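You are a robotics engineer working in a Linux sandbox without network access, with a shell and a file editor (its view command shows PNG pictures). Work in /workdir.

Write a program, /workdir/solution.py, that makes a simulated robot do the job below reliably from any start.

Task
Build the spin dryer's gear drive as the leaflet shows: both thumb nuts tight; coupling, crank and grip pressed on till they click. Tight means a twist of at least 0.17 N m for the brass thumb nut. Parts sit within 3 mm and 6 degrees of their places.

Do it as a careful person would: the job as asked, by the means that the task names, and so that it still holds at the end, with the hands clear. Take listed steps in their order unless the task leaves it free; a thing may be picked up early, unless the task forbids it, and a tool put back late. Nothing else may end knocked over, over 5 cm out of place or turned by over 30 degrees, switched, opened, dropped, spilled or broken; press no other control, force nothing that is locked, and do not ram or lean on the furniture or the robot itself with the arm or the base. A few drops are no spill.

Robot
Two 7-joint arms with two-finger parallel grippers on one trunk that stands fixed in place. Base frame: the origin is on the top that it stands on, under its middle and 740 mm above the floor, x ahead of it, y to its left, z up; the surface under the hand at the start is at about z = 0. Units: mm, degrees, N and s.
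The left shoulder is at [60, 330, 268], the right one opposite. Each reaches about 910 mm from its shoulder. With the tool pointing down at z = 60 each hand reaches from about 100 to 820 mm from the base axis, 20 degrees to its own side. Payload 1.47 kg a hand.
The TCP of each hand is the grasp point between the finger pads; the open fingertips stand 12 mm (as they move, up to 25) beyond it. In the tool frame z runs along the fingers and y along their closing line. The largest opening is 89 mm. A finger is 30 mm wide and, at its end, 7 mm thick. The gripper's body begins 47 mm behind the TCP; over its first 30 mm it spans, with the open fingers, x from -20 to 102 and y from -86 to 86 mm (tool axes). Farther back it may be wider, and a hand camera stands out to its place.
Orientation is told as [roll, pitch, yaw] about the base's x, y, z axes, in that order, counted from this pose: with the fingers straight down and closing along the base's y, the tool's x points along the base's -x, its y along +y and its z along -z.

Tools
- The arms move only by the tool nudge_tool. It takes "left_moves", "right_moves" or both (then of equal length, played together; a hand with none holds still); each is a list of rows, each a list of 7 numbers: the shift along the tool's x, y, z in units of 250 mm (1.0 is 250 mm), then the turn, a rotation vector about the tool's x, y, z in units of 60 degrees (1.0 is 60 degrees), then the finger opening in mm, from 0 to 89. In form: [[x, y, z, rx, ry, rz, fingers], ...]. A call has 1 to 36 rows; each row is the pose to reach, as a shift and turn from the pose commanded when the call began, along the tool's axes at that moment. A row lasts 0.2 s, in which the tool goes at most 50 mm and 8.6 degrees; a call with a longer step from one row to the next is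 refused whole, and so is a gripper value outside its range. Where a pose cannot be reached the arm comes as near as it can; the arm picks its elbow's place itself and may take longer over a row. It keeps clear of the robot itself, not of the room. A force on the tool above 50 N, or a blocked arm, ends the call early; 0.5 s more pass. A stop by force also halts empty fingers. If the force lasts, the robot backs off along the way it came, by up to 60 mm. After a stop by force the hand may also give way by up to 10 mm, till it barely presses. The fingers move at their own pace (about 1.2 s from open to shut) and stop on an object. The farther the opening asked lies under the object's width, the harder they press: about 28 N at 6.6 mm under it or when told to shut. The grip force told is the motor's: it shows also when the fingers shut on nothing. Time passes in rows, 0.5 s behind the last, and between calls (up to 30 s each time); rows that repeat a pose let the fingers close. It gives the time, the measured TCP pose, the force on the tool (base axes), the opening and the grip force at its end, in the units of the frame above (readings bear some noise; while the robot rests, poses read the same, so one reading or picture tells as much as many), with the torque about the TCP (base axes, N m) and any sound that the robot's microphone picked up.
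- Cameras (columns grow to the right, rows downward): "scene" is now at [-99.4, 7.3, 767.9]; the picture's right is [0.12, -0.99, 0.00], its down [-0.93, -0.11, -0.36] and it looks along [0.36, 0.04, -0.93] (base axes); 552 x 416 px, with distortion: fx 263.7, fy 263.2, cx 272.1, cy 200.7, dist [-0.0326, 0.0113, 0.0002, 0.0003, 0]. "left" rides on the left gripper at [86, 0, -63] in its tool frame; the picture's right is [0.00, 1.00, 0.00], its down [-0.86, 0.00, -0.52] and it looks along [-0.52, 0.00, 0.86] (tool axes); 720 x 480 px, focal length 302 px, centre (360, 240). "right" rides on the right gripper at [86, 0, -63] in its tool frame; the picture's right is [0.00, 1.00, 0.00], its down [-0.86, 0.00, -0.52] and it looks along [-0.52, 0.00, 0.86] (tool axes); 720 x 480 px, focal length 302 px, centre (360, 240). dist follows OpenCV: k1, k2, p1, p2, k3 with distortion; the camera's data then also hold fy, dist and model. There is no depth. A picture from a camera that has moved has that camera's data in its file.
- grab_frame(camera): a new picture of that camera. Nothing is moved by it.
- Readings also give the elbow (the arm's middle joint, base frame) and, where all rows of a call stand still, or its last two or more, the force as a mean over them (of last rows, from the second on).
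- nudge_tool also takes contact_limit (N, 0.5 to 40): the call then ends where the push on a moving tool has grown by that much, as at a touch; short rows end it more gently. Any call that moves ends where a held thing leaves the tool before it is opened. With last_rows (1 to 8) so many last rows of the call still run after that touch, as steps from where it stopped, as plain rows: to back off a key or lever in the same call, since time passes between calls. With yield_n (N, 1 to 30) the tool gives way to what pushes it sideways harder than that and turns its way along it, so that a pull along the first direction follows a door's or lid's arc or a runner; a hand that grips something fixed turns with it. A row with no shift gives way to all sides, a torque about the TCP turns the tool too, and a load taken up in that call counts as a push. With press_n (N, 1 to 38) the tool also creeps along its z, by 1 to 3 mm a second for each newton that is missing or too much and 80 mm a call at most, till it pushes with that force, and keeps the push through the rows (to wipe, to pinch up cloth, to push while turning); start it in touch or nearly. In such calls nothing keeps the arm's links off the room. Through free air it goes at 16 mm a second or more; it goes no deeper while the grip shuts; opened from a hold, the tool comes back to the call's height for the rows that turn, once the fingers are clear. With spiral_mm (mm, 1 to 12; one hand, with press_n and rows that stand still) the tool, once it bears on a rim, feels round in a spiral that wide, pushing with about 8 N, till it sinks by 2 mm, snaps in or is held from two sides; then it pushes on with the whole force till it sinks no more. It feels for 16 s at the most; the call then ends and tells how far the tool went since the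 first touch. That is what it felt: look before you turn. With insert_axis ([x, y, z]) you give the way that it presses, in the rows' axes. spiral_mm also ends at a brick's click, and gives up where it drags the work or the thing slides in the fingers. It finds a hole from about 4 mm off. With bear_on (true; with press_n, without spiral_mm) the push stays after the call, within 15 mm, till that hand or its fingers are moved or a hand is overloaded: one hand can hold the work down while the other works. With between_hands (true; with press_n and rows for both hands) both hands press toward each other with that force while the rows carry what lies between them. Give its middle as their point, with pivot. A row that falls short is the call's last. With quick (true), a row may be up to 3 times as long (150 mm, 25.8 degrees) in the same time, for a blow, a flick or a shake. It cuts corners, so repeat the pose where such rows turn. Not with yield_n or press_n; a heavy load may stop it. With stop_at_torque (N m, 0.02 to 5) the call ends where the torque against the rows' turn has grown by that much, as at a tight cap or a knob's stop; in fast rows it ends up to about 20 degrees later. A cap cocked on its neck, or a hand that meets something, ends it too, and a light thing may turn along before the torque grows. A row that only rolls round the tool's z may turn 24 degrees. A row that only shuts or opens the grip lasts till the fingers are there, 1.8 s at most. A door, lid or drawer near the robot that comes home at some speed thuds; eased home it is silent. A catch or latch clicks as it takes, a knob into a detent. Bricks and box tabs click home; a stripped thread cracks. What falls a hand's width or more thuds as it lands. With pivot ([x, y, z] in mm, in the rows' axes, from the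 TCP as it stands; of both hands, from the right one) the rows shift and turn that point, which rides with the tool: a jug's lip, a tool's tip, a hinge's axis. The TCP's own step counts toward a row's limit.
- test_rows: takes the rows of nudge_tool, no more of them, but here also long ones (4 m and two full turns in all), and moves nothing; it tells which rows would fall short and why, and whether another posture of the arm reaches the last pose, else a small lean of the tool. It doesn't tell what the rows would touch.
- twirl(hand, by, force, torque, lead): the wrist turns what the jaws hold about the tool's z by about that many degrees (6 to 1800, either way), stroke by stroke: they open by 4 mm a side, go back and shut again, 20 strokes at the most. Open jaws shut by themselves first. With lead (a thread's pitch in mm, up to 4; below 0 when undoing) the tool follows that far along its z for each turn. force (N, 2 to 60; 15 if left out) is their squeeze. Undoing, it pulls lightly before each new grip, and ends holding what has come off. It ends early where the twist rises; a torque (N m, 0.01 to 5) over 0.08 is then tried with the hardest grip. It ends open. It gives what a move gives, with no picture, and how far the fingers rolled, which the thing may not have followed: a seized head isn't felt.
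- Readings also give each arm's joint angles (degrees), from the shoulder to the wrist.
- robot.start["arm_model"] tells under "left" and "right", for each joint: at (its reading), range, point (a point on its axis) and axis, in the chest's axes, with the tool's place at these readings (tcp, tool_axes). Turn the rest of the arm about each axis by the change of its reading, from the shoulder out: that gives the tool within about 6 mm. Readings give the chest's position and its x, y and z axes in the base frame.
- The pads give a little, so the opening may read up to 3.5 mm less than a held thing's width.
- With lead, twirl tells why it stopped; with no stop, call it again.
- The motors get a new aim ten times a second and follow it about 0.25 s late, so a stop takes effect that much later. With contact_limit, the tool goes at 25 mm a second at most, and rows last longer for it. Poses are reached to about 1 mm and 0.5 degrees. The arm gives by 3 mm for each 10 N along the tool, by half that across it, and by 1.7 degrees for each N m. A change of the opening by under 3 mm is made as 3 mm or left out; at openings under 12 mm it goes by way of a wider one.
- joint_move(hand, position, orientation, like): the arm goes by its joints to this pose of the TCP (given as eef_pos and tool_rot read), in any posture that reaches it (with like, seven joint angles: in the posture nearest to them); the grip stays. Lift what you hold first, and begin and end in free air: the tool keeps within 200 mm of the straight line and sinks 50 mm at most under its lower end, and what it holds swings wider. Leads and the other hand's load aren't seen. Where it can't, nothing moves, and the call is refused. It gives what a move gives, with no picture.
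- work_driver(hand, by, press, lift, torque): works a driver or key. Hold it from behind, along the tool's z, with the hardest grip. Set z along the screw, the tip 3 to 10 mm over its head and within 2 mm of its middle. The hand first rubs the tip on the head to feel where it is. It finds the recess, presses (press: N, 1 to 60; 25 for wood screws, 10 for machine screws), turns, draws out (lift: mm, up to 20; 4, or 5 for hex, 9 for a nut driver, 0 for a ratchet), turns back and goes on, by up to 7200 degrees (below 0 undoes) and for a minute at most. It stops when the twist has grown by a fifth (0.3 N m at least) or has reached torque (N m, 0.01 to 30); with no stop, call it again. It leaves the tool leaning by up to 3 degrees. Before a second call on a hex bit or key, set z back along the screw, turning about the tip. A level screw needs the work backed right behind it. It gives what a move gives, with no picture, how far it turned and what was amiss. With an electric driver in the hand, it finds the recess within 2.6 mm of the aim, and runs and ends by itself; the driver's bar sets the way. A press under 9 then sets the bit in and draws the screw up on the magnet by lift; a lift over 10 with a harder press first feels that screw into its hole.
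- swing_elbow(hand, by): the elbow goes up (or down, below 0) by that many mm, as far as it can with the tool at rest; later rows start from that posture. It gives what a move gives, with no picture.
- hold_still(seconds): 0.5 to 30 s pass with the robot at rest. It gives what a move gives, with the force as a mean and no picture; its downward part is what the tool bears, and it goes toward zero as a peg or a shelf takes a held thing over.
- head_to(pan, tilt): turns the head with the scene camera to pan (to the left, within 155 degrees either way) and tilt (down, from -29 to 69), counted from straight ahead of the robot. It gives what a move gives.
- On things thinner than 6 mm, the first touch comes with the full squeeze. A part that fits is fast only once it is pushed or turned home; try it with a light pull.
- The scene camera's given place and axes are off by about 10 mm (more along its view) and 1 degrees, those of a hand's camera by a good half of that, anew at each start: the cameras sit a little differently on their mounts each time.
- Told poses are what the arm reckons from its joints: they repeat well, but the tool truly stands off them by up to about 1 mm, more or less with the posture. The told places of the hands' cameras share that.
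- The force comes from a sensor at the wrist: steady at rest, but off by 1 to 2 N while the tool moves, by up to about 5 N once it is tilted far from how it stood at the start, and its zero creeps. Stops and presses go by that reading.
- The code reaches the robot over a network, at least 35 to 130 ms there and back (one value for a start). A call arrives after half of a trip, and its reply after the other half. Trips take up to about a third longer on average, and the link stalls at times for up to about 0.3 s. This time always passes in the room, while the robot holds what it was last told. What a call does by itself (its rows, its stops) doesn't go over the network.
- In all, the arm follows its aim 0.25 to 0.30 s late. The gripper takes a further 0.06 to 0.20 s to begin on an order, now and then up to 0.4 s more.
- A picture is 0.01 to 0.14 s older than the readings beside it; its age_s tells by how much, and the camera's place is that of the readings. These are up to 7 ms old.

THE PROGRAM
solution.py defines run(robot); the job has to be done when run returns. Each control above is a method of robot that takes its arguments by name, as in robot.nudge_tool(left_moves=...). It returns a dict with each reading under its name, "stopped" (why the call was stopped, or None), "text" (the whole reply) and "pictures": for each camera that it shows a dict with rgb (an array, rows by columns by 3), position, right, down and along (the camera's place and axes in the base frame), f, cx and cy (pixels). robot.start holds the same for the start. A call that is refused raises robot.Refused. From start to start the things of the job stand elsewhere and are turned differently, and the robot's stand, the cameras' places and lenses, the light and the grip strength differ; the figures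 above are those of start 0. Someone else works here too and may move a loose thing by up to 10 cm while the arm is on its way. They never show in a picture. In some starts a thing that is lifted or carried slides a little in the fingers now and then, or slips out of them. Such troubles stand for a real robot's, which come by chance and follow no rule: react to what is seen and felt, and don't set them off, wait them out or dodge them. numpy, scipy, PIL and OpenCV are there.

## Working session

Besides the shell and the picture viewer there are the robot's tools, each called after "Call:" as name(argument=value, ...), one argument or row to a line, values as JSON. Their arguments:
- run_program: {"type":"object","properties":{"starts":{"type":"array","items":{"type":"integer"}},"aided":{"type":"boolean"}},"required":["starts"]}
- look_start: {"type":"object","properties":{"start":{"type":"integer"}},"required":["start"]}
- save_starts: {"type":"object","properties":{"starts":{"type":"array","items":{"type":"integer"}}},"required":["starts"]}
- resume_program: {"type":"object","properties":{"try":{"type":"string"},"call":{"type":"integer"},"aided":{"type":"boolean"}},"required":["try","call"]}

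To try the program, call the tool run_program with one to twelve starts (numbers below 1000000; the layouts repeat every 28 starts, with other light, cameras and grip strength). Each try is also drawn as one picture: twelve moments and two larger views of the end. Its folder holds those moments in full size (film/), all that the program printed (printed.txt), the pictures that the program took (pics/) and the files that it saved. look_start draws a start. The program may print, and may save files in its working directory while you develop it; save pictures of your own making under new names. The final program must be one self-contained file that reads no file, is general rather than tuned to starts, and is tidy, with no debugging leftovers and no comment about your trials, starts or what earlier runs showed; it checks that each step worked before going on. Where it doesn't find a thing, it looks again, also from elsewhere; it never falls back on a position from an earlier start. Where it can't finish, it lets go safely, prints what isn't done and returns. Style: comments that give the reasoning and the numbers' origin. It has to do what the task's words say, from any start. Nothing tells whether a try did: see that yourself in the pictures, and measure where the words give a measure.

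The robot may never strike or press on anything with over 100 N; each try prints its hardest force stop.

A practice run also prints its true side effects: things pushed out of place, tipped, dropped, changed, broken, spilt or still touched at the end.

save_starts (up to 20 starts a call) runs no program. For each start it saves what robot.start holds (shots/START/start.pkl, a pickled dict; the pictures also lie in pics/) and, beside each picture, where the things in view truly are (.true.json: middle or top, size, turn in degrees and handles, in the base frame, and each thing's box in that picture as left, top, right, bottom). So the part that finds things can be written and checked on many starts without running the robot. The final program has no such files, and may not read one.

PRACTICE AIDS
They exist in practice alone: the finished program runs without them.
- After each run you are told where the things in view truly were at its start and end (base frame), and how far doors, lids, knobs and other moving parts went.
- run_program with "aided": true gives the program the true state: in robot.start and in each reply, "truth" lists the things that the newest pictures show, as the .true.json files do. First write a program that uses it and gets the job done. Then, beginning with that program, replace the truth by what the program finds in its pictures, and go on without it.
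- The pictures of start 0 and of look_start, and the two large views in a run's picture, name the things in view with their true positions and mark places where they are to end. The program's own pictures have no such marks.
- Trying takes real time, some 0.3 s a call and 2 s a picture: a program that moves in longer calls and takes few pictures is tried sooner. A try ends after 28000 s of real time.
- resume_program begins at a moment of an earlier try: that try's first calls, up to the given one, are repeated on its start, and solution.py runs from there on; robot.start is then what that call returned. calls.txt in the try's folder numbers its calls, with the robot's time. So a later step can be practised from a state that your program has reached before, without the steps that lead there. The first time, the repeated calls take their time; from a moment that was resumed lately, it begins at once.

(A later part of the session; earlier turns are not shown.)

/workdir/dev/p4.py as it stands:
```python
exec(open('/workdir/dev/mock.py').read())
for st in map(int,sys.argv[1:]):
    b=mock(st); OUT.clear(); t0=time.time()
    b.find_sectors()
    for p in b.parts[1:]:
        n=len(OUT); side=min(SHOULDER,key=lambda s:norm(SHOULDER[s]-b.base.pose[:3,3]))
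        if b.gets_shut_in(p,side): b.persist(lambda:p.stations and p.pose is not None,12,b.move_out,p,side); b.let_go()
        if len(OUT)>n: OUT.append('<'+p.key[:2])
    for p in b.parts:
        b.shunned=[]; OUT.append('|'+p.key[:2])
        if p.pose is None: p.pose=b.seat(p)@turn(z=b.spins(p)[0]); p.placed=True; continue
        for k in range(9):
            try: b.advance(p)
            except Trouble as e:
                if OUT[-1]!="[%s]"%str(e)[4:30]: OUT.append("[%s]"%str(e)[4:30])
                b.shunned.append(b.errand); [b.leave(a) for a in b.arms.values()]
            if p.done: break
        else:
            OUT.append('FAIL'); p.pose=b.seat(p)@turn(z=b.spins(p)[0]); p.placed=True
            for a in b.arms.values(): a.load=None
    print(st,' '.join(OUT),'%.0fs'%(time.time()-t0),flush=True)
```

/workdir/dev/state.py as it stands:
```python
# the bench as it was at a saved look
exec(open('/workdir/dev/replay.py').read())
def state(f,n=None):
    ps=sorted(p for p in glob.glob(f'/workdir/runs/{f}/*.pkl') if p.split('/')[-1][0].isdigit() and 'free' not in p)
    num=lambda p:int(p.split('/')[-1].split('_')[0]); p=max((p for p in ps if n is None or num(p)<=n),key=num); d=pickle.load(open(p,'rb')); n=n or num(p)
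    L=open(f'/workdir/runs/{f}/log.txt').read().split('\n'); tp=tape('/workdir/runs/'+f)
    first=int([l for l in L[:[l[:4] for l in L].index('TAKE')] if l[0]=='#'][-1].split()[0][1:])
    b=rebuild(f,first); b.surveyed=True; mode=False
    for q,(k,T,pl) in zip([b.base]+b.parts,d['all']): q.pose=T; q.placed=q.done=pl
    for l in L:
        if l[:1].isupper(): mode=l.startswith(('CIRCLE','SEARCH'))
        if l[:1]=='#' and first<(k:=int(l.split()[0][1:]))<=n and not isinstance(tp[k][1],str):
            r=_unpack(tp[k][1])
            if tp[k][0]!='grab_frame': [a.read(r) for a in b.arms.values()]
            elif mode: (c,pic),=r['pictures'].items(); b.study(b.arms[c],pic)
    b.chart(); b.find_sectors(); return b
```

```bash
cd /workdir && cat src/i_fitting.py src/y_run.py
```

```text
# ---------------------------------------------------------------------------------------------
# Building the drive
# ---------------------------------------------------------------------------------------------

# For each part, from the stack of measured heights: x and z of its seat on the base (the grip's on
# the crank), how far above that its pin ends, and how far above it a light push may leave it.
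SEATS = {
    "pinion": (PIN_X["pinion"], 12, 24, 2.5),
    "white": (PIN_X["white"], 12, 32.5, 2.5),
    "spacer": (PIN_X["yellow"], PLATE_TOP, 30, 2.5),
    "yellow": (PIN_X["yellow"], 23, 17, 2.5),
    "bridge": (0, PILLAR_TOP, 40.5, 2.5),
    "nut": (STUD_X, 52, 11, 8),  # its thread takes 6 mm above the bridge
    "coupling": (PIN_X["pinion"], 59, 9, 8.5),
    "crank": (PIN_X["yellow"], 74, 11, 6),
    "grip": (CRANK_ARM, 12.5, 25, 15),
}
PRESSED = {"coupling": 16, "crank": 12.2, "grip": 37.9}  # and the height on which to press them
FASTENED = ("nut", *PRESSED)
MESHES = {"white": ("pinion", 0), "yellow": ("white", 0.5)}  # its 12-toothed mate, its own phase


def fit_to_mount(part, G, width, within):
    """Whether the tool at G has a part by its proper hold, and along its axis to within that angle."""
    return tilt(G) > 180 - within and norm(G[:2, 3]) < 16 and width < part.kind.hold[0] + 5


class Fitter(Handler):
    TIGHT = 0.26  # N m: half as much again as the task asks, for the wrist reads to about 0.04

    def __init__(self, robot):
        super().__init__(robot)
        self.aimed = False  # whether the crank has been seen to point as in the leaflet

    def part(self, key):
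        return next(p for p in self.parts if p.key == key)

    def spin(self, T):
        return heading((inv(self.base.pose) @ T)[:, 0])

    def mark_spin(self, key):
        part = self.part(key)
        return np.angle(part.votes) / (2 * np.pi) * part.kind.mark[1]

    def seat(self, part):
        x, z = SEATS[part.key][:2]
        host = self.part("crank") if part.key == "grip" else self.base
        return host.pose @ shift(-x if part is self.part("nut") else x, 0, z)

    def spins(self, part):
        """The turns on its seat with which a part goes on."""
        if part.key in MESHES:
            # The mate stands towards +x: where it shows a tooth, this gear has to show a gap.
            mate, phase = MESHES[part.key]
            mate_teeth = (self.mark_spin(mate) - 180) / 30
            return (np.arange(round(360 / part.kind.pitch)) + 0.5 - mate_teeth - phase) * part.kind.pitch
        if part.key == "crank":
            return [180 + self.mark_spin("yellow")]
        return range(0, 360, 15) if part.kind.round else [0]

    def rate_mounting(self, side, part, holds, width, most=36):
        """The worth of mounting a part, for each of these tool poses in its frame and each spin."""
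        spins = self.spins(part)
        spins = spins[::max(1, len(spins) // most)]
        goals = [self.seat(part) @ turn(z=a) @ G for G in holds for a in spins]
        return self.rate(side, goals, width + 8, [part]).reshape(len(holds), -1)

    def next_holds(self, part, rest, side):
        width, holds = super().next_holds(part, rest, side)
        if tilt(rest) < 10 and not part.kind.round:  # the hand's turn on it is then its turn over the base
            holds = holds[[self.rate_mounting(side, part, holds, width).argmax()]]
        return width, holds

    def fit_arm(self, part):
        """The side whose arm can mount a part best, and the worth that is good enough for that."""
        width, holds, _ = grasps(part, shift(z=100), *part.kind.hold)
        holds = [G for G in holds if G[2, 2] < -0.99 and abs(G[1, 0]) < 0.01]
        best = {side: self.rate_mounting(side, part, holds, width, 12).max() for side in self.arms}
        side = max(best, key=best.get)
        if best[side] <= 0:
            raise Trouble(f"no hand can get to the {part.kind.name}'s place")
        return side, min(8, 0.7 * best[side])

    def ways_to_take(self, part, fit_side, enough, cramped):
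        """(merit, side, hold, width, opening): best such that it can be mounted as held, else set down better."""
        choices = []
        for (width, holds, drawbacks), side in itertools.product(all_grasps(part, cramped), self.arms):
            opening = width + (7 if cramped else 16)
            # A fallen part may lie against a pin, which would get between the fingers too.
            worth = self.rate(side, part.pose @ holds, (opening, width + 2) if part.fallen else opening, [part])
            far = norm(self.base.pose[:3, 3] - SHOULDER[side]) / 100  # the far arm has to push the other one aside
            plumb = [k for k, G in enumerate(holds)
                     if worth[k] >= enough and fit_to_mount(part, G, width, 5) and tilt(part.pose) < 10]
            mounting = self.rate_mounting(side, part, holds[plumb], width, 6).max(1) if plumb else []
            choices += [(100 + min(worth[k], m, 14) + (worth[k] + m) / 20 - far, side, holds[k], width, opening)
                        for k, m in zip(plumb, mounting) if m >= enough]
            if any(choice[0] > 50 for choice in choices):
                continue
            places = self.spots(part, {side, fit_side})
            detour = far / 2 + 8 * (side != fit_side and tilt(part.pose) < 10)  # few places suit both arms
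            for k in [k for k in np.argsort(drawbacks - worth) if worth[k] > 0][:12]:
                goals = places @ hovering(rest_for(part.kind, holds[k]), holds[k], width) @ holds[k]
                setting = self.rate(side, goals, width + 16, [part]).max()
                if setting > 0:
                    choices.append((min(worth[k], setting, 18) - drawbacks[k] - detour, side, holds[k], width, opening))
        return choices

    def pick(self, part, fit_side, enough):
        choices = self.ways_to_take(part, fit_side, enough, cramped=False)
        if not choices:
            self.attempt(self.scout)
            choices = self.ways_to_take(part, fit_side, enough, cramped=True)
        if not choices:
            return self.drag(part)
        whim = 4 * np.clip(len(part.stations) - 2, 0, 3)  # if it has been moved in vain, other grasps get their turn
        _, side, *grasp = max(choices, key=lambda choice: choice[0] + whim * RANDOM.random())
        self.take(self.arms[side], part, *grasp)

    def gets_shut_in(self, part, side):
        """Whether a part can be taken now, but not once the drive has grown beside it."""
        if part.pose is None or norm((part.pose - self.base.pose)[:3, 3]) > 220:
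            return False
        self.planned = [(p.body, self.seat(p) @ turn(z=self.spins(p)[0])) for p in self.parts[:self.parts.index(part)]]
        later = self.ways_to_take(part, side, np.inf, cramped=False)
        self.planned = []
        return not later and bool(self.ways_to_take(part, side, np.inf, cramped=True))

    def move_out(self, part, side):
        """Do whatever comes next to get a part into the open."""
        if self.loaded_arm():
            self.set_down(self.loaded_arm(), side)
        elif part.pose is None:
            self.look_for(part)
        else:
            self.pick(part, side, np.inf)

    def look_for(self, part):
        """Find a lost part. One that fell may lie on anything near, or may have dropped onto its pin."""
        places = [at for at in [*part.trail[::-1], self.base.pose[:3, 3]]
                  if part.fallen and all(norm((at - done)[:2]) > 90 for done in part.circled)]
        if not places:
            part.circled = []
            return self.search([self.study(arm) for arm in self.arms.values()
                                if part.trail and norm(arm.pose[:3, 3] - part.last_place) < 300])
        part.circled.append(places[0])
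        views = self.circle(places[0])
        on_top = [(score * self.credit(key, T), key, T) for view in views for score, key, T in self.spot(view, [part])]
        on_pin = [self.seat(part) @ shift(z=up) @ turn(z=self.spins(part)[0]) for up in (0, SEATS[part.key][3] - 2)]
        found = free_sightings(views, part.key, places[0], self.things(), [T for *_, T in on_top] + on_pin)
        score, T = max(((score * self.credit(part.key, T), T) for score, T in found), key=lambda one: one[0], default=(0, None))
        if score < self.SURE:  # if it has rolled far, only one picture may show it
            self.assign([one for one in on_top if one[0] > self.SURE], [part])
            return
        self.settle(part, T)
        on = inv(self.seat(part)) @ part.pose
        if norm(on[:2, 3]) < 3 and tilt(on) < 8 and on[2, 3] < SEATS[part.key][3] + 2.5:
            self.inspect(views[-1], part)
            part.done = part.key not in FASTENED

    def regard_base(self, view, hiding=()):
        """Measure the base, and with it what is on it, as this arm in this posture sees it."""
        placed = [p for p in self.parts if p.placed]
        fixed = [p for p in placed if p.done and p.key not in ("crank", "grip")]
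        # The base is screwed down, so each fit begins amid the earlier ones and their errors don't add up.
        self.base_fits.append(self.base.pose)
        usual = np.median(self.base_fits[1:] or self.base_fits, axis=0)
        reset = shift(*usual[:2, 3]) @ turn(z=heading(usual[:, 0])) @ inv(self.base.pose)
        T = view.fit(FITTINGS, reset @ self.base.pose, [1, 1, 0.3, 0, 0, 0.3],
                     riders=[(p.kind.plain, reset @ self.seat(p)) for p in fixed],
                     others=[*hiding, *[(p.body, p.pose) for p in placed if p not in fixed]])
        for p in placed + [self.base]:
            p.pose = T @ inv(self.base.pose) @ p.pose
        for part in [p for p in placed if p.kind.mark]:
            self.regard_mark(view, part, [*hiding, *self.things([part])])

    def regard_mark(self, view, part, others):
        """Teeth are faint in one picture, so all pictures vote on them, the newer ones more."""
        (mark, pitch), shares = part.kind.mark, np.arange(8) / 8
        fits = [view.match(mark, framed(self.base.pose, part.pose) @ turn(z=s * pitch), others) for s in shares]
        part.votes = 0.7 * part.votes + np.dot(fits, np.exp(2j * np.pi * shares))

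    def regard_crank(self, view, hiding):
        """The crank turns freely and sags on its shaft by 2 or 3 degrees, which moves its pin."""
        crank = self.part("crank")
        others = [*hiding, *self.things([crank, self.part("grip")])]
        seat = framed(turn(z=heading(crank.pose[:, 0])), self.seat(crank))
        fits = [view.fit(crank.body, seat @ turn(z=a) @ turn(y=sag), [0.5, 0, 0, 0, 2, 3], seat, others, reach=4)
                for a in (0, -3, 3, -6, 6) for sag in (1, 3.5)]
        crank.pose = max(fits, key=lambda U: view.match(crank.body, U, others))

    def mount(self, arm, spin):
        part, (_, _, entry, slack) = arm.load[0], SEATS[arm.load[0].key]

        def goal(up=0.0):
            return self.seat(part) @ shift(z=up) @ turn(z=spin) @ inv(arm.load[1])

        part.attempts += 1
        self.come_over(arm, goal())
        stands = [goal(entry + 12)]
        if part.key == "bridge":  # right over its place it would hide the whole base
            stands = [stands[0] @ shift(y=y) for y in (-45, 45)]
        arm.go(stands[np.argmax(self.rate(arm.side, stands, arm.opening))], mm=5, contact_limit=6)
        view = arm.look()
        hiding = [(part.body, self.regard_load(arm, view))]
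        self.regard_base(view, hiding)
        if part.key == "grip":
            self.regard_crank(view, hiding)
        if norm((goal(entry + 12) - arm.pose)[:2, 3]) > 5:
            arm.go(goal(entry + 12), mm=5, contact_limit=6)
        arm.go(goal(entry + 3), mm=2, degrees=4, contact_limit=6)
        arm.clicked = False
        self.insert(arm, goal()[2, 3], slack)
        if part.key == "crank":  # the leaflet has it point over the nut; the gears turn with it
            self.twist(arm, np.linspace(0, wrap(180 - self.spin(arm.pose @ arm.load[1])), 12).clip(-45, 45), repeat=2)
        if part.key in PRESSED:  # above about 22 N a part slides in the fingers
            arm.push(19, arm.pose[2, 3] - goal()[2, 3] + 8)
        self.feel_load(arm)
        part.pose = framed(turn(z=heading((arm.pose @ arm.load[1])[:, 0])), self.seat(part))
        part.placed, part.votes, part.done, arm.load = True, 0j, arm.clicked, None
        arm.set_fingers(arm.opening + 8)
        self.leave(arm)
        if not part.done:
            self.inspect(arm.look(), part)
            part.done = part.key not in FASTENED

    def twist(self, arm, angles, repeat=0, **options):
        """Turn the load about its own axis."""
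        held = arm.load[1]
        arm.play([arm.pose @ held @ turn(z=a) @ inv(held) for a in [*angles] + [angles[-1]] * repeat], **options)

    def insert(self, arm, seat_z, slack):
        """Lower the load onto its pin, feeling for the pin and for the gaps between teeth."""
        part = arm.load[0]
        swing = {"white": 7, "yellow": 6, "bridge": 1, "crank": 14}.get(part.key, 4)  # over half a tooth
        for wide, way in itertools.product((1, 2, 1), ("lower", "spiral", "twist")):
            if way == "lower":
                way_down = self.seat(part)[:3, 2] * (seat_z - 3 - arm.pose[2, 3])
                arm.line(shift(*way_down) @ arm.pose, mm=2, contact_limit=4)
            elif way == "spiral":
                arm.play([arm.pose] * 3, press_n=8, spiral_mm=1 + wide)
            else:
                self.twist(arm, wide * swing * np.sin(np.linspace(0, 2 * np.pi, 25)), press_n=5)
            self.feel_load(arm)
            # The arm gives by 0.3 mm for each newton, which its readings don't show.
            if arm.pose[2, 3] - seat_z < slack or arm.clicked:
                return
        raise Trouble(f"the {part.kind.name} won't go on")

    def inspect(self, view, part):
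        """See that a part is on its pin, and how far above its seat."""
        part.placed = False
        self.regard_base(view, [(part.body, part.pose)])
        if part.key == "grip":
            self.regard_crank(view, [(part.body, part.pose)])
        others, seat, (*_, slack) = self.things([part]), self.seat(part), SEATS[part.key]
        stand = seat @ turn(z=heading((inv(seat) @ part.pose)[:, 0])) @ turn(y=2 * (part.key == "crank"))
        loose = [1, 1, 3, 1, 1, 3] if part.key == "grip" else [0.4, 0.4, 3, 0, 2 * (part.key == "crank"), 3]
        fits = [view.fit(part.body, stand @ shift(z=up), loose, stand, others, reach=reach)
                for up in np.arange(0, slack + 10, 3) for reach in (4, 10)]
        T = max(fits, key=lambda U: view.match(part.body, U, others))
        if view.match(part.body, T, others) < self.THERE:
            part.lose(T[:3, 3], fallen=True)
            raise Trouble(f"the {part.kind.name} is not on its pin")
        part.pose, height = T, T[2, 3] - seat[2, 3]
        if height > slack + 2.5:  # a picture from above tells a height to about that
            raise Trouble(f"the {part.kind.name} sits too high")
        part.placed = True
        if part.kind.mark:
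            self.regard_mark(view, part, others)
        return height

    def find_again(self, view, part, first):
        if part.placed:
            self.inspect(view, part)
        else:
            super().find_again(view, part, first)

    def best_hand(self, part, goals, opening):
        worth = {side: self.rate(side, goals, opening, [part]) for side in self.arms}
        # A hand that is over the part already may as well stay as it is.
        _, side, k = max((w - min(norm(self.arms[side].pose - above(goals[k], self.RISE)), 30) / 10, side, k)
                         for side in worth for k, w in enumerate(worth[side]))
        if worth[side][k] <= 0:
            raise Trouble(f"no hand can get to the {part.kind.name}")
        return self.arms[side], goals[k]

    def press(self, part):
        """Press a part home with the shut fingertips, which lie across one of the coupling's dogs."""
        goals = [part.pose @ turn(z=a) @ shift(z=PRESSED[part.key] + 4 + fingertip(0)) @ TOOL_DOWN
                 for a in range(30, 360, 60)]
        arm, goal = self.best_hand(part, goals, 0)
        self.reach_for(arm, part, goal, 0, looks=1)
        arm.clicked = False
        arm.line(shift(z=-10) @ arm.pose, mm=1.5, contact_limit=4)
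        arm.push(44, SEATS[part.key][3] + 3)  # the robot stops by itself at 50 N
        part.done = arm.clicked
        self.leave(arm)
        if not part.done:
            raise Trouble(f"the {part.kind.name} has not clicked")

    def free_rolls(self, arm, nut, opening):
        """The ends of the longest stroke, of up to 168 degrees, that wrist and room allow."""
        rolls = np.arange(-168, 169, 12)
        Q = arm.joints + np.outer(SENSE[arm.side] * rolls, np.eye(7)[6])
        free = (abs(Q[:, 6]) < 165) & (self.air(arm.side, Q, hand_balls(opening), [nut], close=True).min(1) > 4)
        first = rolls[~free & (rolls < 0)].max(initial=-180) + 12
        last = rolls[~free & (rolls > 0)].min(initial=180) - 12
        stroke = min(last - first, 168)
        if stroke < 36:
            raise Trouble("there is no room to turn the nut")
        first = np.clip(-stroke // 2, first, last - stroke)
        self.make_room(arm, Q[(rolls >= first) & (rolls <= first + stroke)])
        return first, first + stroke

    def screw(self, nut):
        """Run a nut down in quick strokes, then tighten it with the hardest grip."""
        width, low, _ = nut.kind.hold
        goals = [nut.pose @ turn(z=a) @ shift(z=low + fingertip(width)) @ TOOL_DOWN for a in range(0, 360, 15)]
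        arm, goal = self.best_hand(nut, goals, width + 9)
        self.reach_for(arm, nut, goal, width + 9)
        roll, (first, last) = 0, self.free_rolls(arm, nut, width + 13)
        turns, push = SEATS["nut"][3] + 1, 0.6  # the thread's pitch is 1 mm; the push, in mm, makes about 2 N

        def grip_anew(back, rise):
            shares = np.linspace(0, 1, int(np.ceil(abs(back) / 24)) + 1).tolist() + [1] * 3
            arm.play([arm.pose @ shift(z=-s * rise) @ turn(z=s * back) for s in shares], [width + 9] * (len(shares) - 1) + [0])
            if arm.stopped or abs(arm.opening - width) > 3:
                raise Trouble(f"the fingers lost the nut: {arm.stopped}")

        for k in range(int(360 * turns / (last - first)) + 1):
            grip_anew(first - roll, push if k else 0)
            start, stroke = arm.pose, last - first
            shares = np.linspace(0, 1, int(np.ceil(stroke / 24)) + 1)[1:].tolist() + [1]
            arm.play([start @ shift(z=s * (stroke / 360 + push)) @ turn(z=s * stroke) for s in shares], stop_at_torque=0.15)
            roll = first + (heading((inv(start) @ arm.pose)[:, 0]) + 6) % 360 - 6
            if arm.stopped:
                break
        for _ in range(4):
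            grip_anew(first - roll, 0)
            start = arm.pose
            twist = arm.tighten(min(last - first, 90), self.TIGHT)
            roll = first + heading((inv(start) @ arm.pose)[:, 0])
            if twist > 0.8 * self.TIGHT:
                break
        else:
            nut.placed = False  # its thread has not taken: it is lifted off and set on anew
            raise Trouble("the nut does not get tight")
        self.leave(arm)
        nut.done = self.inspect(arm.look(), nut) < 3.5
        if not nut.done:
            raise Trouble("the nut binds before it is down")

    def advance(self, part):
        """Do whatever comes next for this part."""
        arm = self.loaded_arm()
        if part.placed:
            return self.screw(part) if part.key == "nut" else self.press(part)
        if part.pose is None and not arm:
            return self.look_for(part)
        fit_side, enough = self.fit_arm(part)
        if not arm:
            return self.pick(part, fit_side, enough)
        G = inv(arm.load[1])
        worth = self.rate_mounting(arm.side, part, [G], arm.opening)[0]
        # A part that lay aslant may have shifted as the fingers shut: it is stood up and taken anew.
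        sits_well = fit_to_mount(part, G, arm.opening, 12) and tilt(part.lay) < 10
        if sits_well and worth.max() >= 0.6 * enough and part.attempts < 2:
            self.mount(arm, self.spins(part)[np.argmax(worth)])
        else:
            self.set_down(arm, fit_side)

    def aim_crank(self):
        """See whether the crank points over the nut, as in the leaflet; if not, turn it by its grip."""
        grip, crank = self.part("grip"), self.part("crank")
        width, low, _ = grip.kind.hold
        goals = [shift(*self.seat(grip)[:3, 3]) @ turn(z=a) @ shift(z=low + 5 + fingertip(width)) @ TOOL_DOWN
                 for a in range(0, 360, 15)]
        arm, goal = self.best_hand(grip, goals, width + 16)
        self.reach_for(arm, grip, goal, width + 16, looks=0)
        view, before = arm.look(), self.seat(grip)
        self.regard_base(view)
        self.regard_crank(view, [(grip.body, before)])
        grip.pose, miss = self.seat(grip), wrap(180 - self.spin(crank.pose))
        self.aimed = abs(miss) < 2  # that is 2 mm at the grip
        if self.aimed:
            return
        arm.go(shift(*(grip.pose - before)[:3, 3]) @ goal, mm=5, contact_limit=6)
        arm.set_fingers(0)
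        shaft = self.seat(crank)
        swing = shaft @ turn(z=miss) @ inv(shaft)
        arm.line(framed(arm.pose, swing @ arm.pose), mm=2, contact_limit=8)
        crank.pose, grip.pose = swing @ crank.pose, swing @ grip.pose
        self.leave(arm)

    def attempt(self, step, *arguments):
        """Do a step; if it goes wrong, say why, get the hands clear and return the reason."""
        try:
            step(*arguments)
        except (Trouble, self.robot.Refused) as trouble:
            print(trouble)
            if isinstance(trouble, Blocked) and "held thing" not in str(trouble):
                self.shunned.append(self.errand)
            if step != self.leave:
                for arm in self.arms.values():
                    self.attempt(self.leave, arm)
            return str(trouble)

    def persist(self, finished, most, step, *arguments):
        """Repeat a step till finished(), so many times at most, and not beyond ten alike troubles."""
        troubles, self.shunned = [], []
        while not finished() and len(troubles) < most and all(troubles.count(one) < 10 for one in troubles if one):
            troubles.append(self.attempt(step, *arguments))
        return finished()

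    def build(self):
        if all(self.attempt(self.survey) for _ in range(2)):
            return
        near_side = min(SHOULDER, key=lambda side: norm(SHOULDER[side] - self.base.pose[:3, 3]))
        for part in self.parts[1:]:
            if self.gets_shut_in(part, near_side):
                self.persist(lambda: part.stations and part.pose is not None, 12, self.move_out, part, near_side)
                self.let_go()
        for part in self.parts:
            # A part takes two to ten steps; one that has rolled into a corner, many more.
            if not self.persist(lambda: part.done, 80, self.advance, part):
                return
            part.pose = framed(part.pose, self.seat(part))
        self.persist(lambda: self.aimed, 5, self.aim_crank)

    def let_go(self):
        """Leave nothing in the hands: failing a better place, a part is lowered right where it is."""
        for arm in self.arms.values():
            for _ in range(3):
                if arm.load:
                    self.attempt(self.set_down, arm, arm.side)
            if arm.load:
                arm.clear_z, arm.load = arm.pose[2, 3], None
                arm.line(shift(z=-arm.clear_z) @ arm.pose, mm=5, contact_limit=4)
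                arm.set_fingers(arm.opening + 16)
                self.attempt(self.leave, arm)


def run(robot):
    fitter = Fitter(robot)
    fitter.build()
    fitter.let_go()
    undone = [part.kind.name for part in fitter.parts if not part.done]
    if not fitter.aimed:
        undone.append("turning the crank to its place")
    print("Not done: " + ", ".join(undone) if undone else "The gear drive is built.")
```

```bash
cd /workdir && cat src/f_bench.py
```

```text
# ---------------------------------------------------------------------------------------------
# The bench: what stands where, and safe ways for the arms between it
# ---------------------------------------------------------------------------------------------

class Part:
    def __init__(self, key):
        self.key, self.kind, self.body = key, KINDS[key], KINDS[key].body
        self.pose = None  # None while it is in a hand or not found
        self.trail = []  # where it was, or seemed to be, since it was last taken or set down
        self.stations = []  # where it has been set down
        self.circled = []  # the places that were looked at from all round since it was lost
        self.lay = None  # its pose when it was last taken
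        self.fallen = False  # whether it may have come to rest in an unusual way
        self.placed = False  # whether it is on its pin
        self.done = False
        self.attempts = 0  # at mounting it, since it was last taken
        self.axis_votes = np.zeros(3)  # which way its axis points, by the looks since it was last lost or taken
        self.votes = 0j  # how its mark is turned on the base: one pitch is a full turn of this number

    @property
    def last_place(self):
        return self.trail[-1] if self.trail else None

    @property
    def telling(self):
        """The edges by which it is known from above: of the bridge its holes, unless it stands on its edge."""
        on_edge = abs(self.pose[2, 1]) > 0.9 and self.pose[2, 3] < 25
        return HOLES if self.key == "bridge" and not on_edge else self.body

    def lose(self, place, fallen=False):
        self.trail.append(np.array(place))
        self.pose, self.placed, self.fallen = None, False, self.fallen or fallen
        self.circled, self.axis_votes = [], np.zeros(3)


def above(T, by):
    """Backed off from a tool pose, half way between straight up and back along the fingers."""
    way = np.array([0, 0, 1]) - T[:3, 2]
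    return shift(*by * way / norm(way)) @ T


def distance(a, b):
    """Between postures, in degrees of the shoulder's swing; the wrist's joints move less bulk."""
    return norm((a - b) * [1, 1, 1, 0.7, 0.4, 0.4, 0.25], axis=-1)


def sweep(corners):
    """Postures every 2 degrees along a way by the joints."""
    return np.vstack([np.linspace(a, b, int(distance(a, b) / 2) + 2) for a, b in zip(corners, corners[1:])])


def road_map(side):
    """A lattice of postures with the fingers down, and the links between neighbours."""
    reaches, heights = (190, 250, 330, 430, 540, 640), (150, 210, 280, 350, 420)
    ahead, _ = postures(side, [shift(*SHOULDER[side][:2]) @ shift(min(reach, 810 - 0.6 * z), 0, z) @ turn(x=180)
                               for reach in reaches for z in heights])  # high up it reaches less far
    bearings, rolls = range(-168, 169, 12), range(-150, 151, 60)
    nodes = np.array([[bearing, q[1], 0, q[3], 0, q[5], roll] for bearing in bearings for roll in rolls for q in ahead])
    index = np.arange(len(nodes)).reshape(len(bearings), len(rolls), len(reaches), len(heights))
    return nodes, np.vstack([np.c_[np.delete(index, 0, k).ravel(), np.delete(index, -1, k).ravel()] for k in range(4)])


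ROADS = {side: road_map(side) for side in SHOULDER}
BUMP = Body(cores=[drum(80, -80, 80, n=12)])  # stands for whatever unseen thing a hand has met


class Bench:
    ROOMY = 25.0  # mm of air that make a way through the room safe; more earns nothing
    RISE = 80.0  # from this far above, the hand comes down to its work in a straight line

    def __init__(self, robot):
        self.robot = robot
        self.arms = {side: Arm(robot, side) for side in SHOULDER}
        self.room = Room()
        self.base = Part("base")
        self.base_fits = []  # its poses as measured so far
        self.parts = [Part(key) for key in ORDER]
        self.rest = []  # (body, pose) of the bridge's rest, once seen
        self.bumps = []  # (body, pose) of what was met on the way
        self.planned = []  # (body, pose) of parts that are taken to be mounted already, for thinking ahead
        self.sectors = {side: (-180, 180) for side in SHOULDER}  # within which each shoulder swings freely
        self.errand = None  # the (side, tool pose) last set out for
        self.shunned = []  # those that proved hard to get to

    def other(self, arm):
        return self.arms["left" if arm.side == "right" else "right"]

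    def loaded_arm(self):
        return next((arm for arm in self.arms.values() if arm.load), None)

    def things(self, but=()):
        found = [(p.body, p.pose) for p in [self.base] + self.parts if p.pose is not None and p not in but]
        return found + self.rest + self.planned

    def hand(self, arm):
        """The balls of a hand as it is now, with its load."""
        balls = hand_balls(max(arm.opening, 12))
        if arm.load:
            part, held = arm.load
            corners = carry(held, np.vstack([v[::max(1, len(v) // 12)] for v in part.body.lumps]))
            balls = np.vstack([balls, np.c_[corners, np.full(len(corners), 2.0)]])
        return balls

    def air(self, side, Q, hand, but=(), close=False):
        """The air round each ball in each posture; the other arm's column counts, not its links.

        In close work things are known to a millimetre, so air round the fingers counts fourfold.
        """
        middles, radii = arm_balls(side, Q, hand)

        def gaps(things, middles=middles, radii=radii):
            flat = middles.reshape(-1, 3)
            least = np.min([body.distance(carry(inv(T), flat)) for body, T in things], axis=0)
            return least.reshape(middles.shape[:2]) - radii

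        air = middles[..., 2] - radii
        # At work the fingertips may all but touch the top; on the way, a part may have been put anywhere.
        air = np.where(radii > 15, 2, 50) * air if close else air - 40
        if self.things(but):
            air = np.minimum(air, gaps(self.things(but)) * (np.where(radii > 15, 2, 4) if close else 1))
        air = np.minimum(air, self.room.distance(middles) - radii)
        air[:, UPPER_ARM] = np.inf  # it stays above all but the leaflet, and far from that
        air = np.minimum(air, self.room.inside(self.room.walls, middles) - radii)
        air = np.minimum(air, gaps([thing for thing in STAND if thing[0] is not COLUMNS[side]] + self.bumps * (not close)))
        own = norm(middles[:, WRIST, None] - middles[:, None, UPPER_ARM], axis=-1) - radii[UPPER_ARM]
        air[:, WRIST] = np.min([air[:, WRIST], own.min(2) - radii[WRIST],
                                gaps([(COLUMNS[side], np.eye(4))], middles[:, WRIST], radii[WRIST])], axis=0)
        return air

    def find_sectors(self):
        """From the base, how far each arm can swing before the post or a wall leaves it little room."""
        for side, (nodes, _) in ROADS.items():
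            tight = np.setdiff1d(nodes[:, 0], nodes[self.air(side, nodes, hand_balls(50)).min(1) > 18, 0])
            ahead = swing_to(side, self.base.pose[:3, 3])
            self.sectors[side] = tight[tight < ahead - 12].max(initial=-180), tight[tight > ahead + 12].min(initial=180)

    def cut_off(self, side, swings):
        return (swings < self.sectors[side][0]) | (swings > self.sectors[side][1])

    def between(self, side, Q, hand, Q_other, hand_other):
        """The air from each ball of one arm, in each posture, to the other arm in any of its postures."""
        a, ra = arm_balls(side, Q, hand)
        b, rb = arm_balls("left" if side == "right" else "right", Q_other, hand_other)
        gaps = [KDTree(b[:, sized].reshape(-1, 3)).query(a, distance_upper_bound=300)[0] - rb[sized].max()
                for sized in (rb < 10, (rb >= 10) & (rb < 30), (rb >= 30) & (rb < 50), rb >= 50)]
        return np.min(gaps, axis=0) - ra

    def rate(self, side, goals, openings, but=()):
        """The worth of working at each tool pose: about the air there and on the way down, in mm."""
        hand = np.vstack([hand_balls(opening) for opening in np.atleast_1d(openings)])
        Q, reached = postures(side, [above(T, up * self.RISE) for T in goals for up in (0, 0.25, 1)])
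        air = np.full(len(Q), -999.0)
        if reached.any():
            air[reached] = self.air(side, Q[reached], hand, but, close=True).min(1)
            # The robot itself keeps its hand 23 mm off its columns.
            middles, radii = arm_balls(side, Q[reached], hand)
            for column in COLUMNS.values():
                gaps = column.distance(middles[:, WRIST].reshape(-1, 3)).reshape(len(middles), -1) - radii[WRIST]
                air[reached] = np.minimum(air[reached], 2 * (gaps.min(1) - 24))
        air = np.minimum(air.reshape(-1, 3).min(1), self.ROOMY)
        # Prefer joints far from their ends, an arm that isn't stretched and a wrist that is bent.
        ends = np.minimum(Q - LOWEST, HIGHEST - Q)[:, [3, 5, 6]] - [0, 0, 10]
        slack = np.c_[ends, Q[:, 3] - 55, np.abs(Q[:, 5]) - 20].min(1).reshape(-1, 3).min(1)
        ease = np.interp(slack, [-20, 0, 20], [0.1, 0.4, 1]) * np.where(self.cut_off(side, Q[::3, 0]), 0.3, 1)
        worth = np.where(air > 0, air * ease + slack / 100 + 0.3, air)
        for shunned_side, U in self.shunned:
            alike = [side == shunned_side and norm(T[:3, 3] - U[:3, 3]) < 30 and norm(turn_of(inv(U) @ T)) < 35
                     for T in goals]
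            worth = np.where(alike, 0.2 * worth - 1, worth)
        return worth

    def route(self, arm, goal=None, parking=None, round_other=True):
        """Postures that lead through free air to the posture goal.

        Or, given what it costs to stay at each posture of the road map, to one of them.
        """
        side, hand, other = arm.side, self.hand(arm), self.other(arm)
        nodes, links = ROADS[side]
        back, up, first, last = len(nodes) + np.arange(4)  # out of a corner there may be no way but back or up
        raised = postures(side, shift(z=120) @ arm.pose, like=arm.joints)[0]
        nodes = np.vstack([nodes, arm.came_from, raised, arm.joints, arm.joints if goal is None else goal])

        def air_round(Q):
            air = self.air(side, Q, hand)
            if round_other:
                air = np.minimum(air, self.between(side, Q, hand, other.joints, self.hand(other)))
            return air, arm_balls(side, Q, hand)[0]

        ends = list(zip(*air_round(nodes[first:])))

        def toll(Q):
            """The factor on a way's length. Its ends may be tight; away from them each ball is to get clear."""
            air, middles = air_round(Q)
            due = np.min([there - 2 + 0.1 * norm(middles - at, axis=2) for there, at in ends], axis=0)
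            lack = (np.minimum(due, self.ROOMY) - air).max(1).clip(0)
            fall = middles[:, -1, 2].clip(150) / 150 if arm.load else 1  # a part that slips from high up bounces far
            return fall ** 2 + (lack / 4) ** 2 + 1e5 * (lack > 18)

        def cost(a, b):
            return toll(sweep(nodes[[a, b]])).max() * distance(nodes[a], nodes[b])

        if goal is not None and toll(sweep(nodes[first:])).max() < 1.5:
            return nodes[first:]
        tolls = np.r_[toll(nodes[:first]), 1, 1]
        near = [(end, k) for end in (back, up, first, last)[:3 if goal is None else 4]
                for k in np.argsort(distance(nodes[end], nodes[:back]) * tolls[:back])[:20]]
        links = np.vstack([links, near, (back, first), (up, first)])
        costs = tolls[links].max(1) * distance(*nodes[links.T])
        known = np.zeros(len(links), bool)
        if goal is None:
            links = np.vstack([links, np.c_[np.full(back, last), np.arange(back)]])
            costs, known = np.r_[costs, parking + 1], np.r_[known, np.ones(back, bool)]
        number = {frozenset(link): k for k, link in enumerate(links.tolist())}
        while True:  # only the links of the best way are looked at closely
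            graph = csr_matrix((costs + 1e-6, links.T), (len(nodes),) * 2)
            total, onward = dijkstra(graph, directed=False, indices=last, return_predecessors=True)
            if total[first] > 2e4:
                raise Blocked(f"the {side} arm finds no free way")
            way = [first]
            while way[-1] != last:
                way.append(onward[way[-1]])
            used = [number[frozenset(link)] for link in zip(way, way[1:])]
            if known[used].all():
                break
            for k in [k for k in used if not known[k]]:
                costs[k], known[k] = cost(*links[k]), True
        way, run, short = way[:-1] if goal is None else way, np.cumsum(np.r_[0, costs[used]]), [0]
        while short[-1] < len(way) - 1:  # cut the corners that can be cut
            a = short[-1]
            short.append(next(b for b in range(len(way) - 1, a, -1)
                              if b == a + 1 or cost(way[a], way[b]) < run[b] - run[a] + 10))
        return nodes[[way[k] for k in short]]

    def make_room(self, arm, Q, enough=35):
        """Move the other arm out of the way of these postures of arm."""
        idle = self.other(arm)

        def apart(P, Q):
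            return self.between(idle.side, P, self.hand(idle), Q, self.hand(arm)).min(1)

        if apart(idle.joints, Q) > enough:
            return
        room = apart(ROADS[idle.side][0], Q[np.linspace(0, len(Q) - 1, 12).astype(int)])
        self.follow(idle, self.route(idle, parking=np.interp(room, [10, 15, 50, 150], [1e5, 3000, 60, 0])))
        if apart(idle.joints, Q) < 8:
            raise Blocked(f"the {idle.side} arm can't make room")

    def follow(self, arm, route):
        for goal in route[1:]:
            start = arm.joints
            if np.abs(goal - start).max() < 0.5:
                continue
            arm.came_from = start
            # joint_move takes only legs that keep near their straight line.
            legs = int(np.abs((goal - start) / [55, 40, 90, 60, 90, 70, 400]).max()) + 1
            if arm.load:  # in short legs it stays slow, so that a part that slips is not flung away
                legs += int(distance(start, goal) / 8)
            for q in np.linspace(start, goal, legs + 1)[1:]:
                try:
                    arm.joint_move(q)
                except self.robot.Refused:
                    arm.trace(q)
                aim = frames(arm.side, q)[2][0]
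                if "force" in (arm.stopped or ""):
                    ahead = (aim - arm.pose)[:3, 3]
                    self.bumps.append((BUMP, shift(*carry(arm.pose, (0, 0, -70)) + 150 * ahead / (norm(ahead) + 1))))
                if arm.stopped or arm.off(aim):
                    raise Blocked(f"the {arm.side} arm did not get there: {arm.stopped or 'out of reach'}")

    def travel(self, arm, goal, up=0.0):
        """Go through free air to up above goal, with room made for going on down."""
        self.errand = arm.side, goal
        over, there = postures(arm.side, [above(goal, up), goal])[0]
        route = self.route(arm, over, round_other=False)
        try:
            self.make_room(arm, sweep([*route, there]))
        except Blocked:  # the other arm is cornered: it is enough if it clears the goal
            self.make_room(arm, sweep([over, there]), enough=15)
            route = self.route(arm, over)
        self.follow(arm, route)
```

```bash
cd /workdir && cat dev/g36.py; cat dev/p4.sh; ls runs | tail -8; ls -d runs/*start221*; grep -v "^#" runs/*start221/printed.txt | head -40
```

```text
exec(open('/workdir/dev/state.py').read())
b=state('052_start221',338); d=pickle.load(open('runs/052_start221/338_crank_shut.pkl','rb'))
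part=b.part('crank'); arm=b.arms['right']; held=inv(d['tool'])@d['items'][0]; arm.load=(part,held); part.lose(d['items'][0][:3,3])
print(b.fit_arm(part),b.sectors)
for sides in ({'left','right'},{'right'}):
    rest=rest_for(part.kind,inv(held)); spots=b.spots(part,sides); places=spots@rest
    worth=b.rate('right',[hovering(T,inv(held),arm.opening)@inv(held) for T in places],arm.opening+16)
    mids=np.array([carry(T,part.body.middle)[:2] for T in spots]).round()
    for m in np.unique(mids,axis=0): print(sides,m,worth[(mids==m).all(1)].round())
h=b.room.height; im=cv2.applyColorMap(np.uint8(h/280*255),cv2.COLORMAP_JET)
for body,T in b.things()+STAND:
    i,j=b.room.index(carry(T,body.filling(300))); im[i,j]=255
Image.fromarray(cv2.resize(im[::-1,::-1,::-1][40:260,80:400],None,fx=3,fy=3,interpolation=0)).save('/tmp/a.png')
#!/bin/bash
cd /workdir; export OMP_NUM_THREADS=1 OPENBLAS_NUM_THREADS=1
echo "$@" | tr ' ' '\n' | xargs -P2 -n1 timeout 400 python dev/p4.py 2>&1 | sort -n | tail -30 | cut -c1-330
051_start223
051_start224
051_start225
051_start226
051_start227
052_start215
052_start221
052_start223
runs/051_start221
runs/052_start221
runs/051_start221/printed.txt:the right arm finds no free way
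runs/051_start221/printed.txt:the right arm finds no free way
runs/051_start221/printed.txt:the right arm finds no free way
runs/051_start221/printed.txt:the right arm finds no free way
runs/051_start221/printed.txt:there is no place for the grey crank
runs/051_start221/printed.txt:there is no place for the grey crank
runs/051_start221/printed.txt:there is no place for the grey crank
runs/051_start221/printed.txt:there is no place for the grey crank
runs/051_start221/printed.txt:there is no place for the grey crank
runs/051_start221/printed.txt:there is no place for the grey crank
runs/051_start221/printed.txt:there is no place for the grey crank
runs/051_start221/printed.txt:there is no place for the grey crank
runs/051_start221/printed.txt:there is no place for the grey crank
runs/051_start221/printed.txt:there is no place for the grey crank
runs/051_start221/printed.txt:there is no place for the grey crank
runs/051_start221/printed.txt:there is no place for the grey crank
runs/051_start221/printed.txt:there is no place for the grey crank
runs/051_start221/printed.txt:Not done: grey crank, black crank grip, turning the crank to its place
runs/052_start221/printed.txt:done: 10 troubles 0 cpu 96
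```

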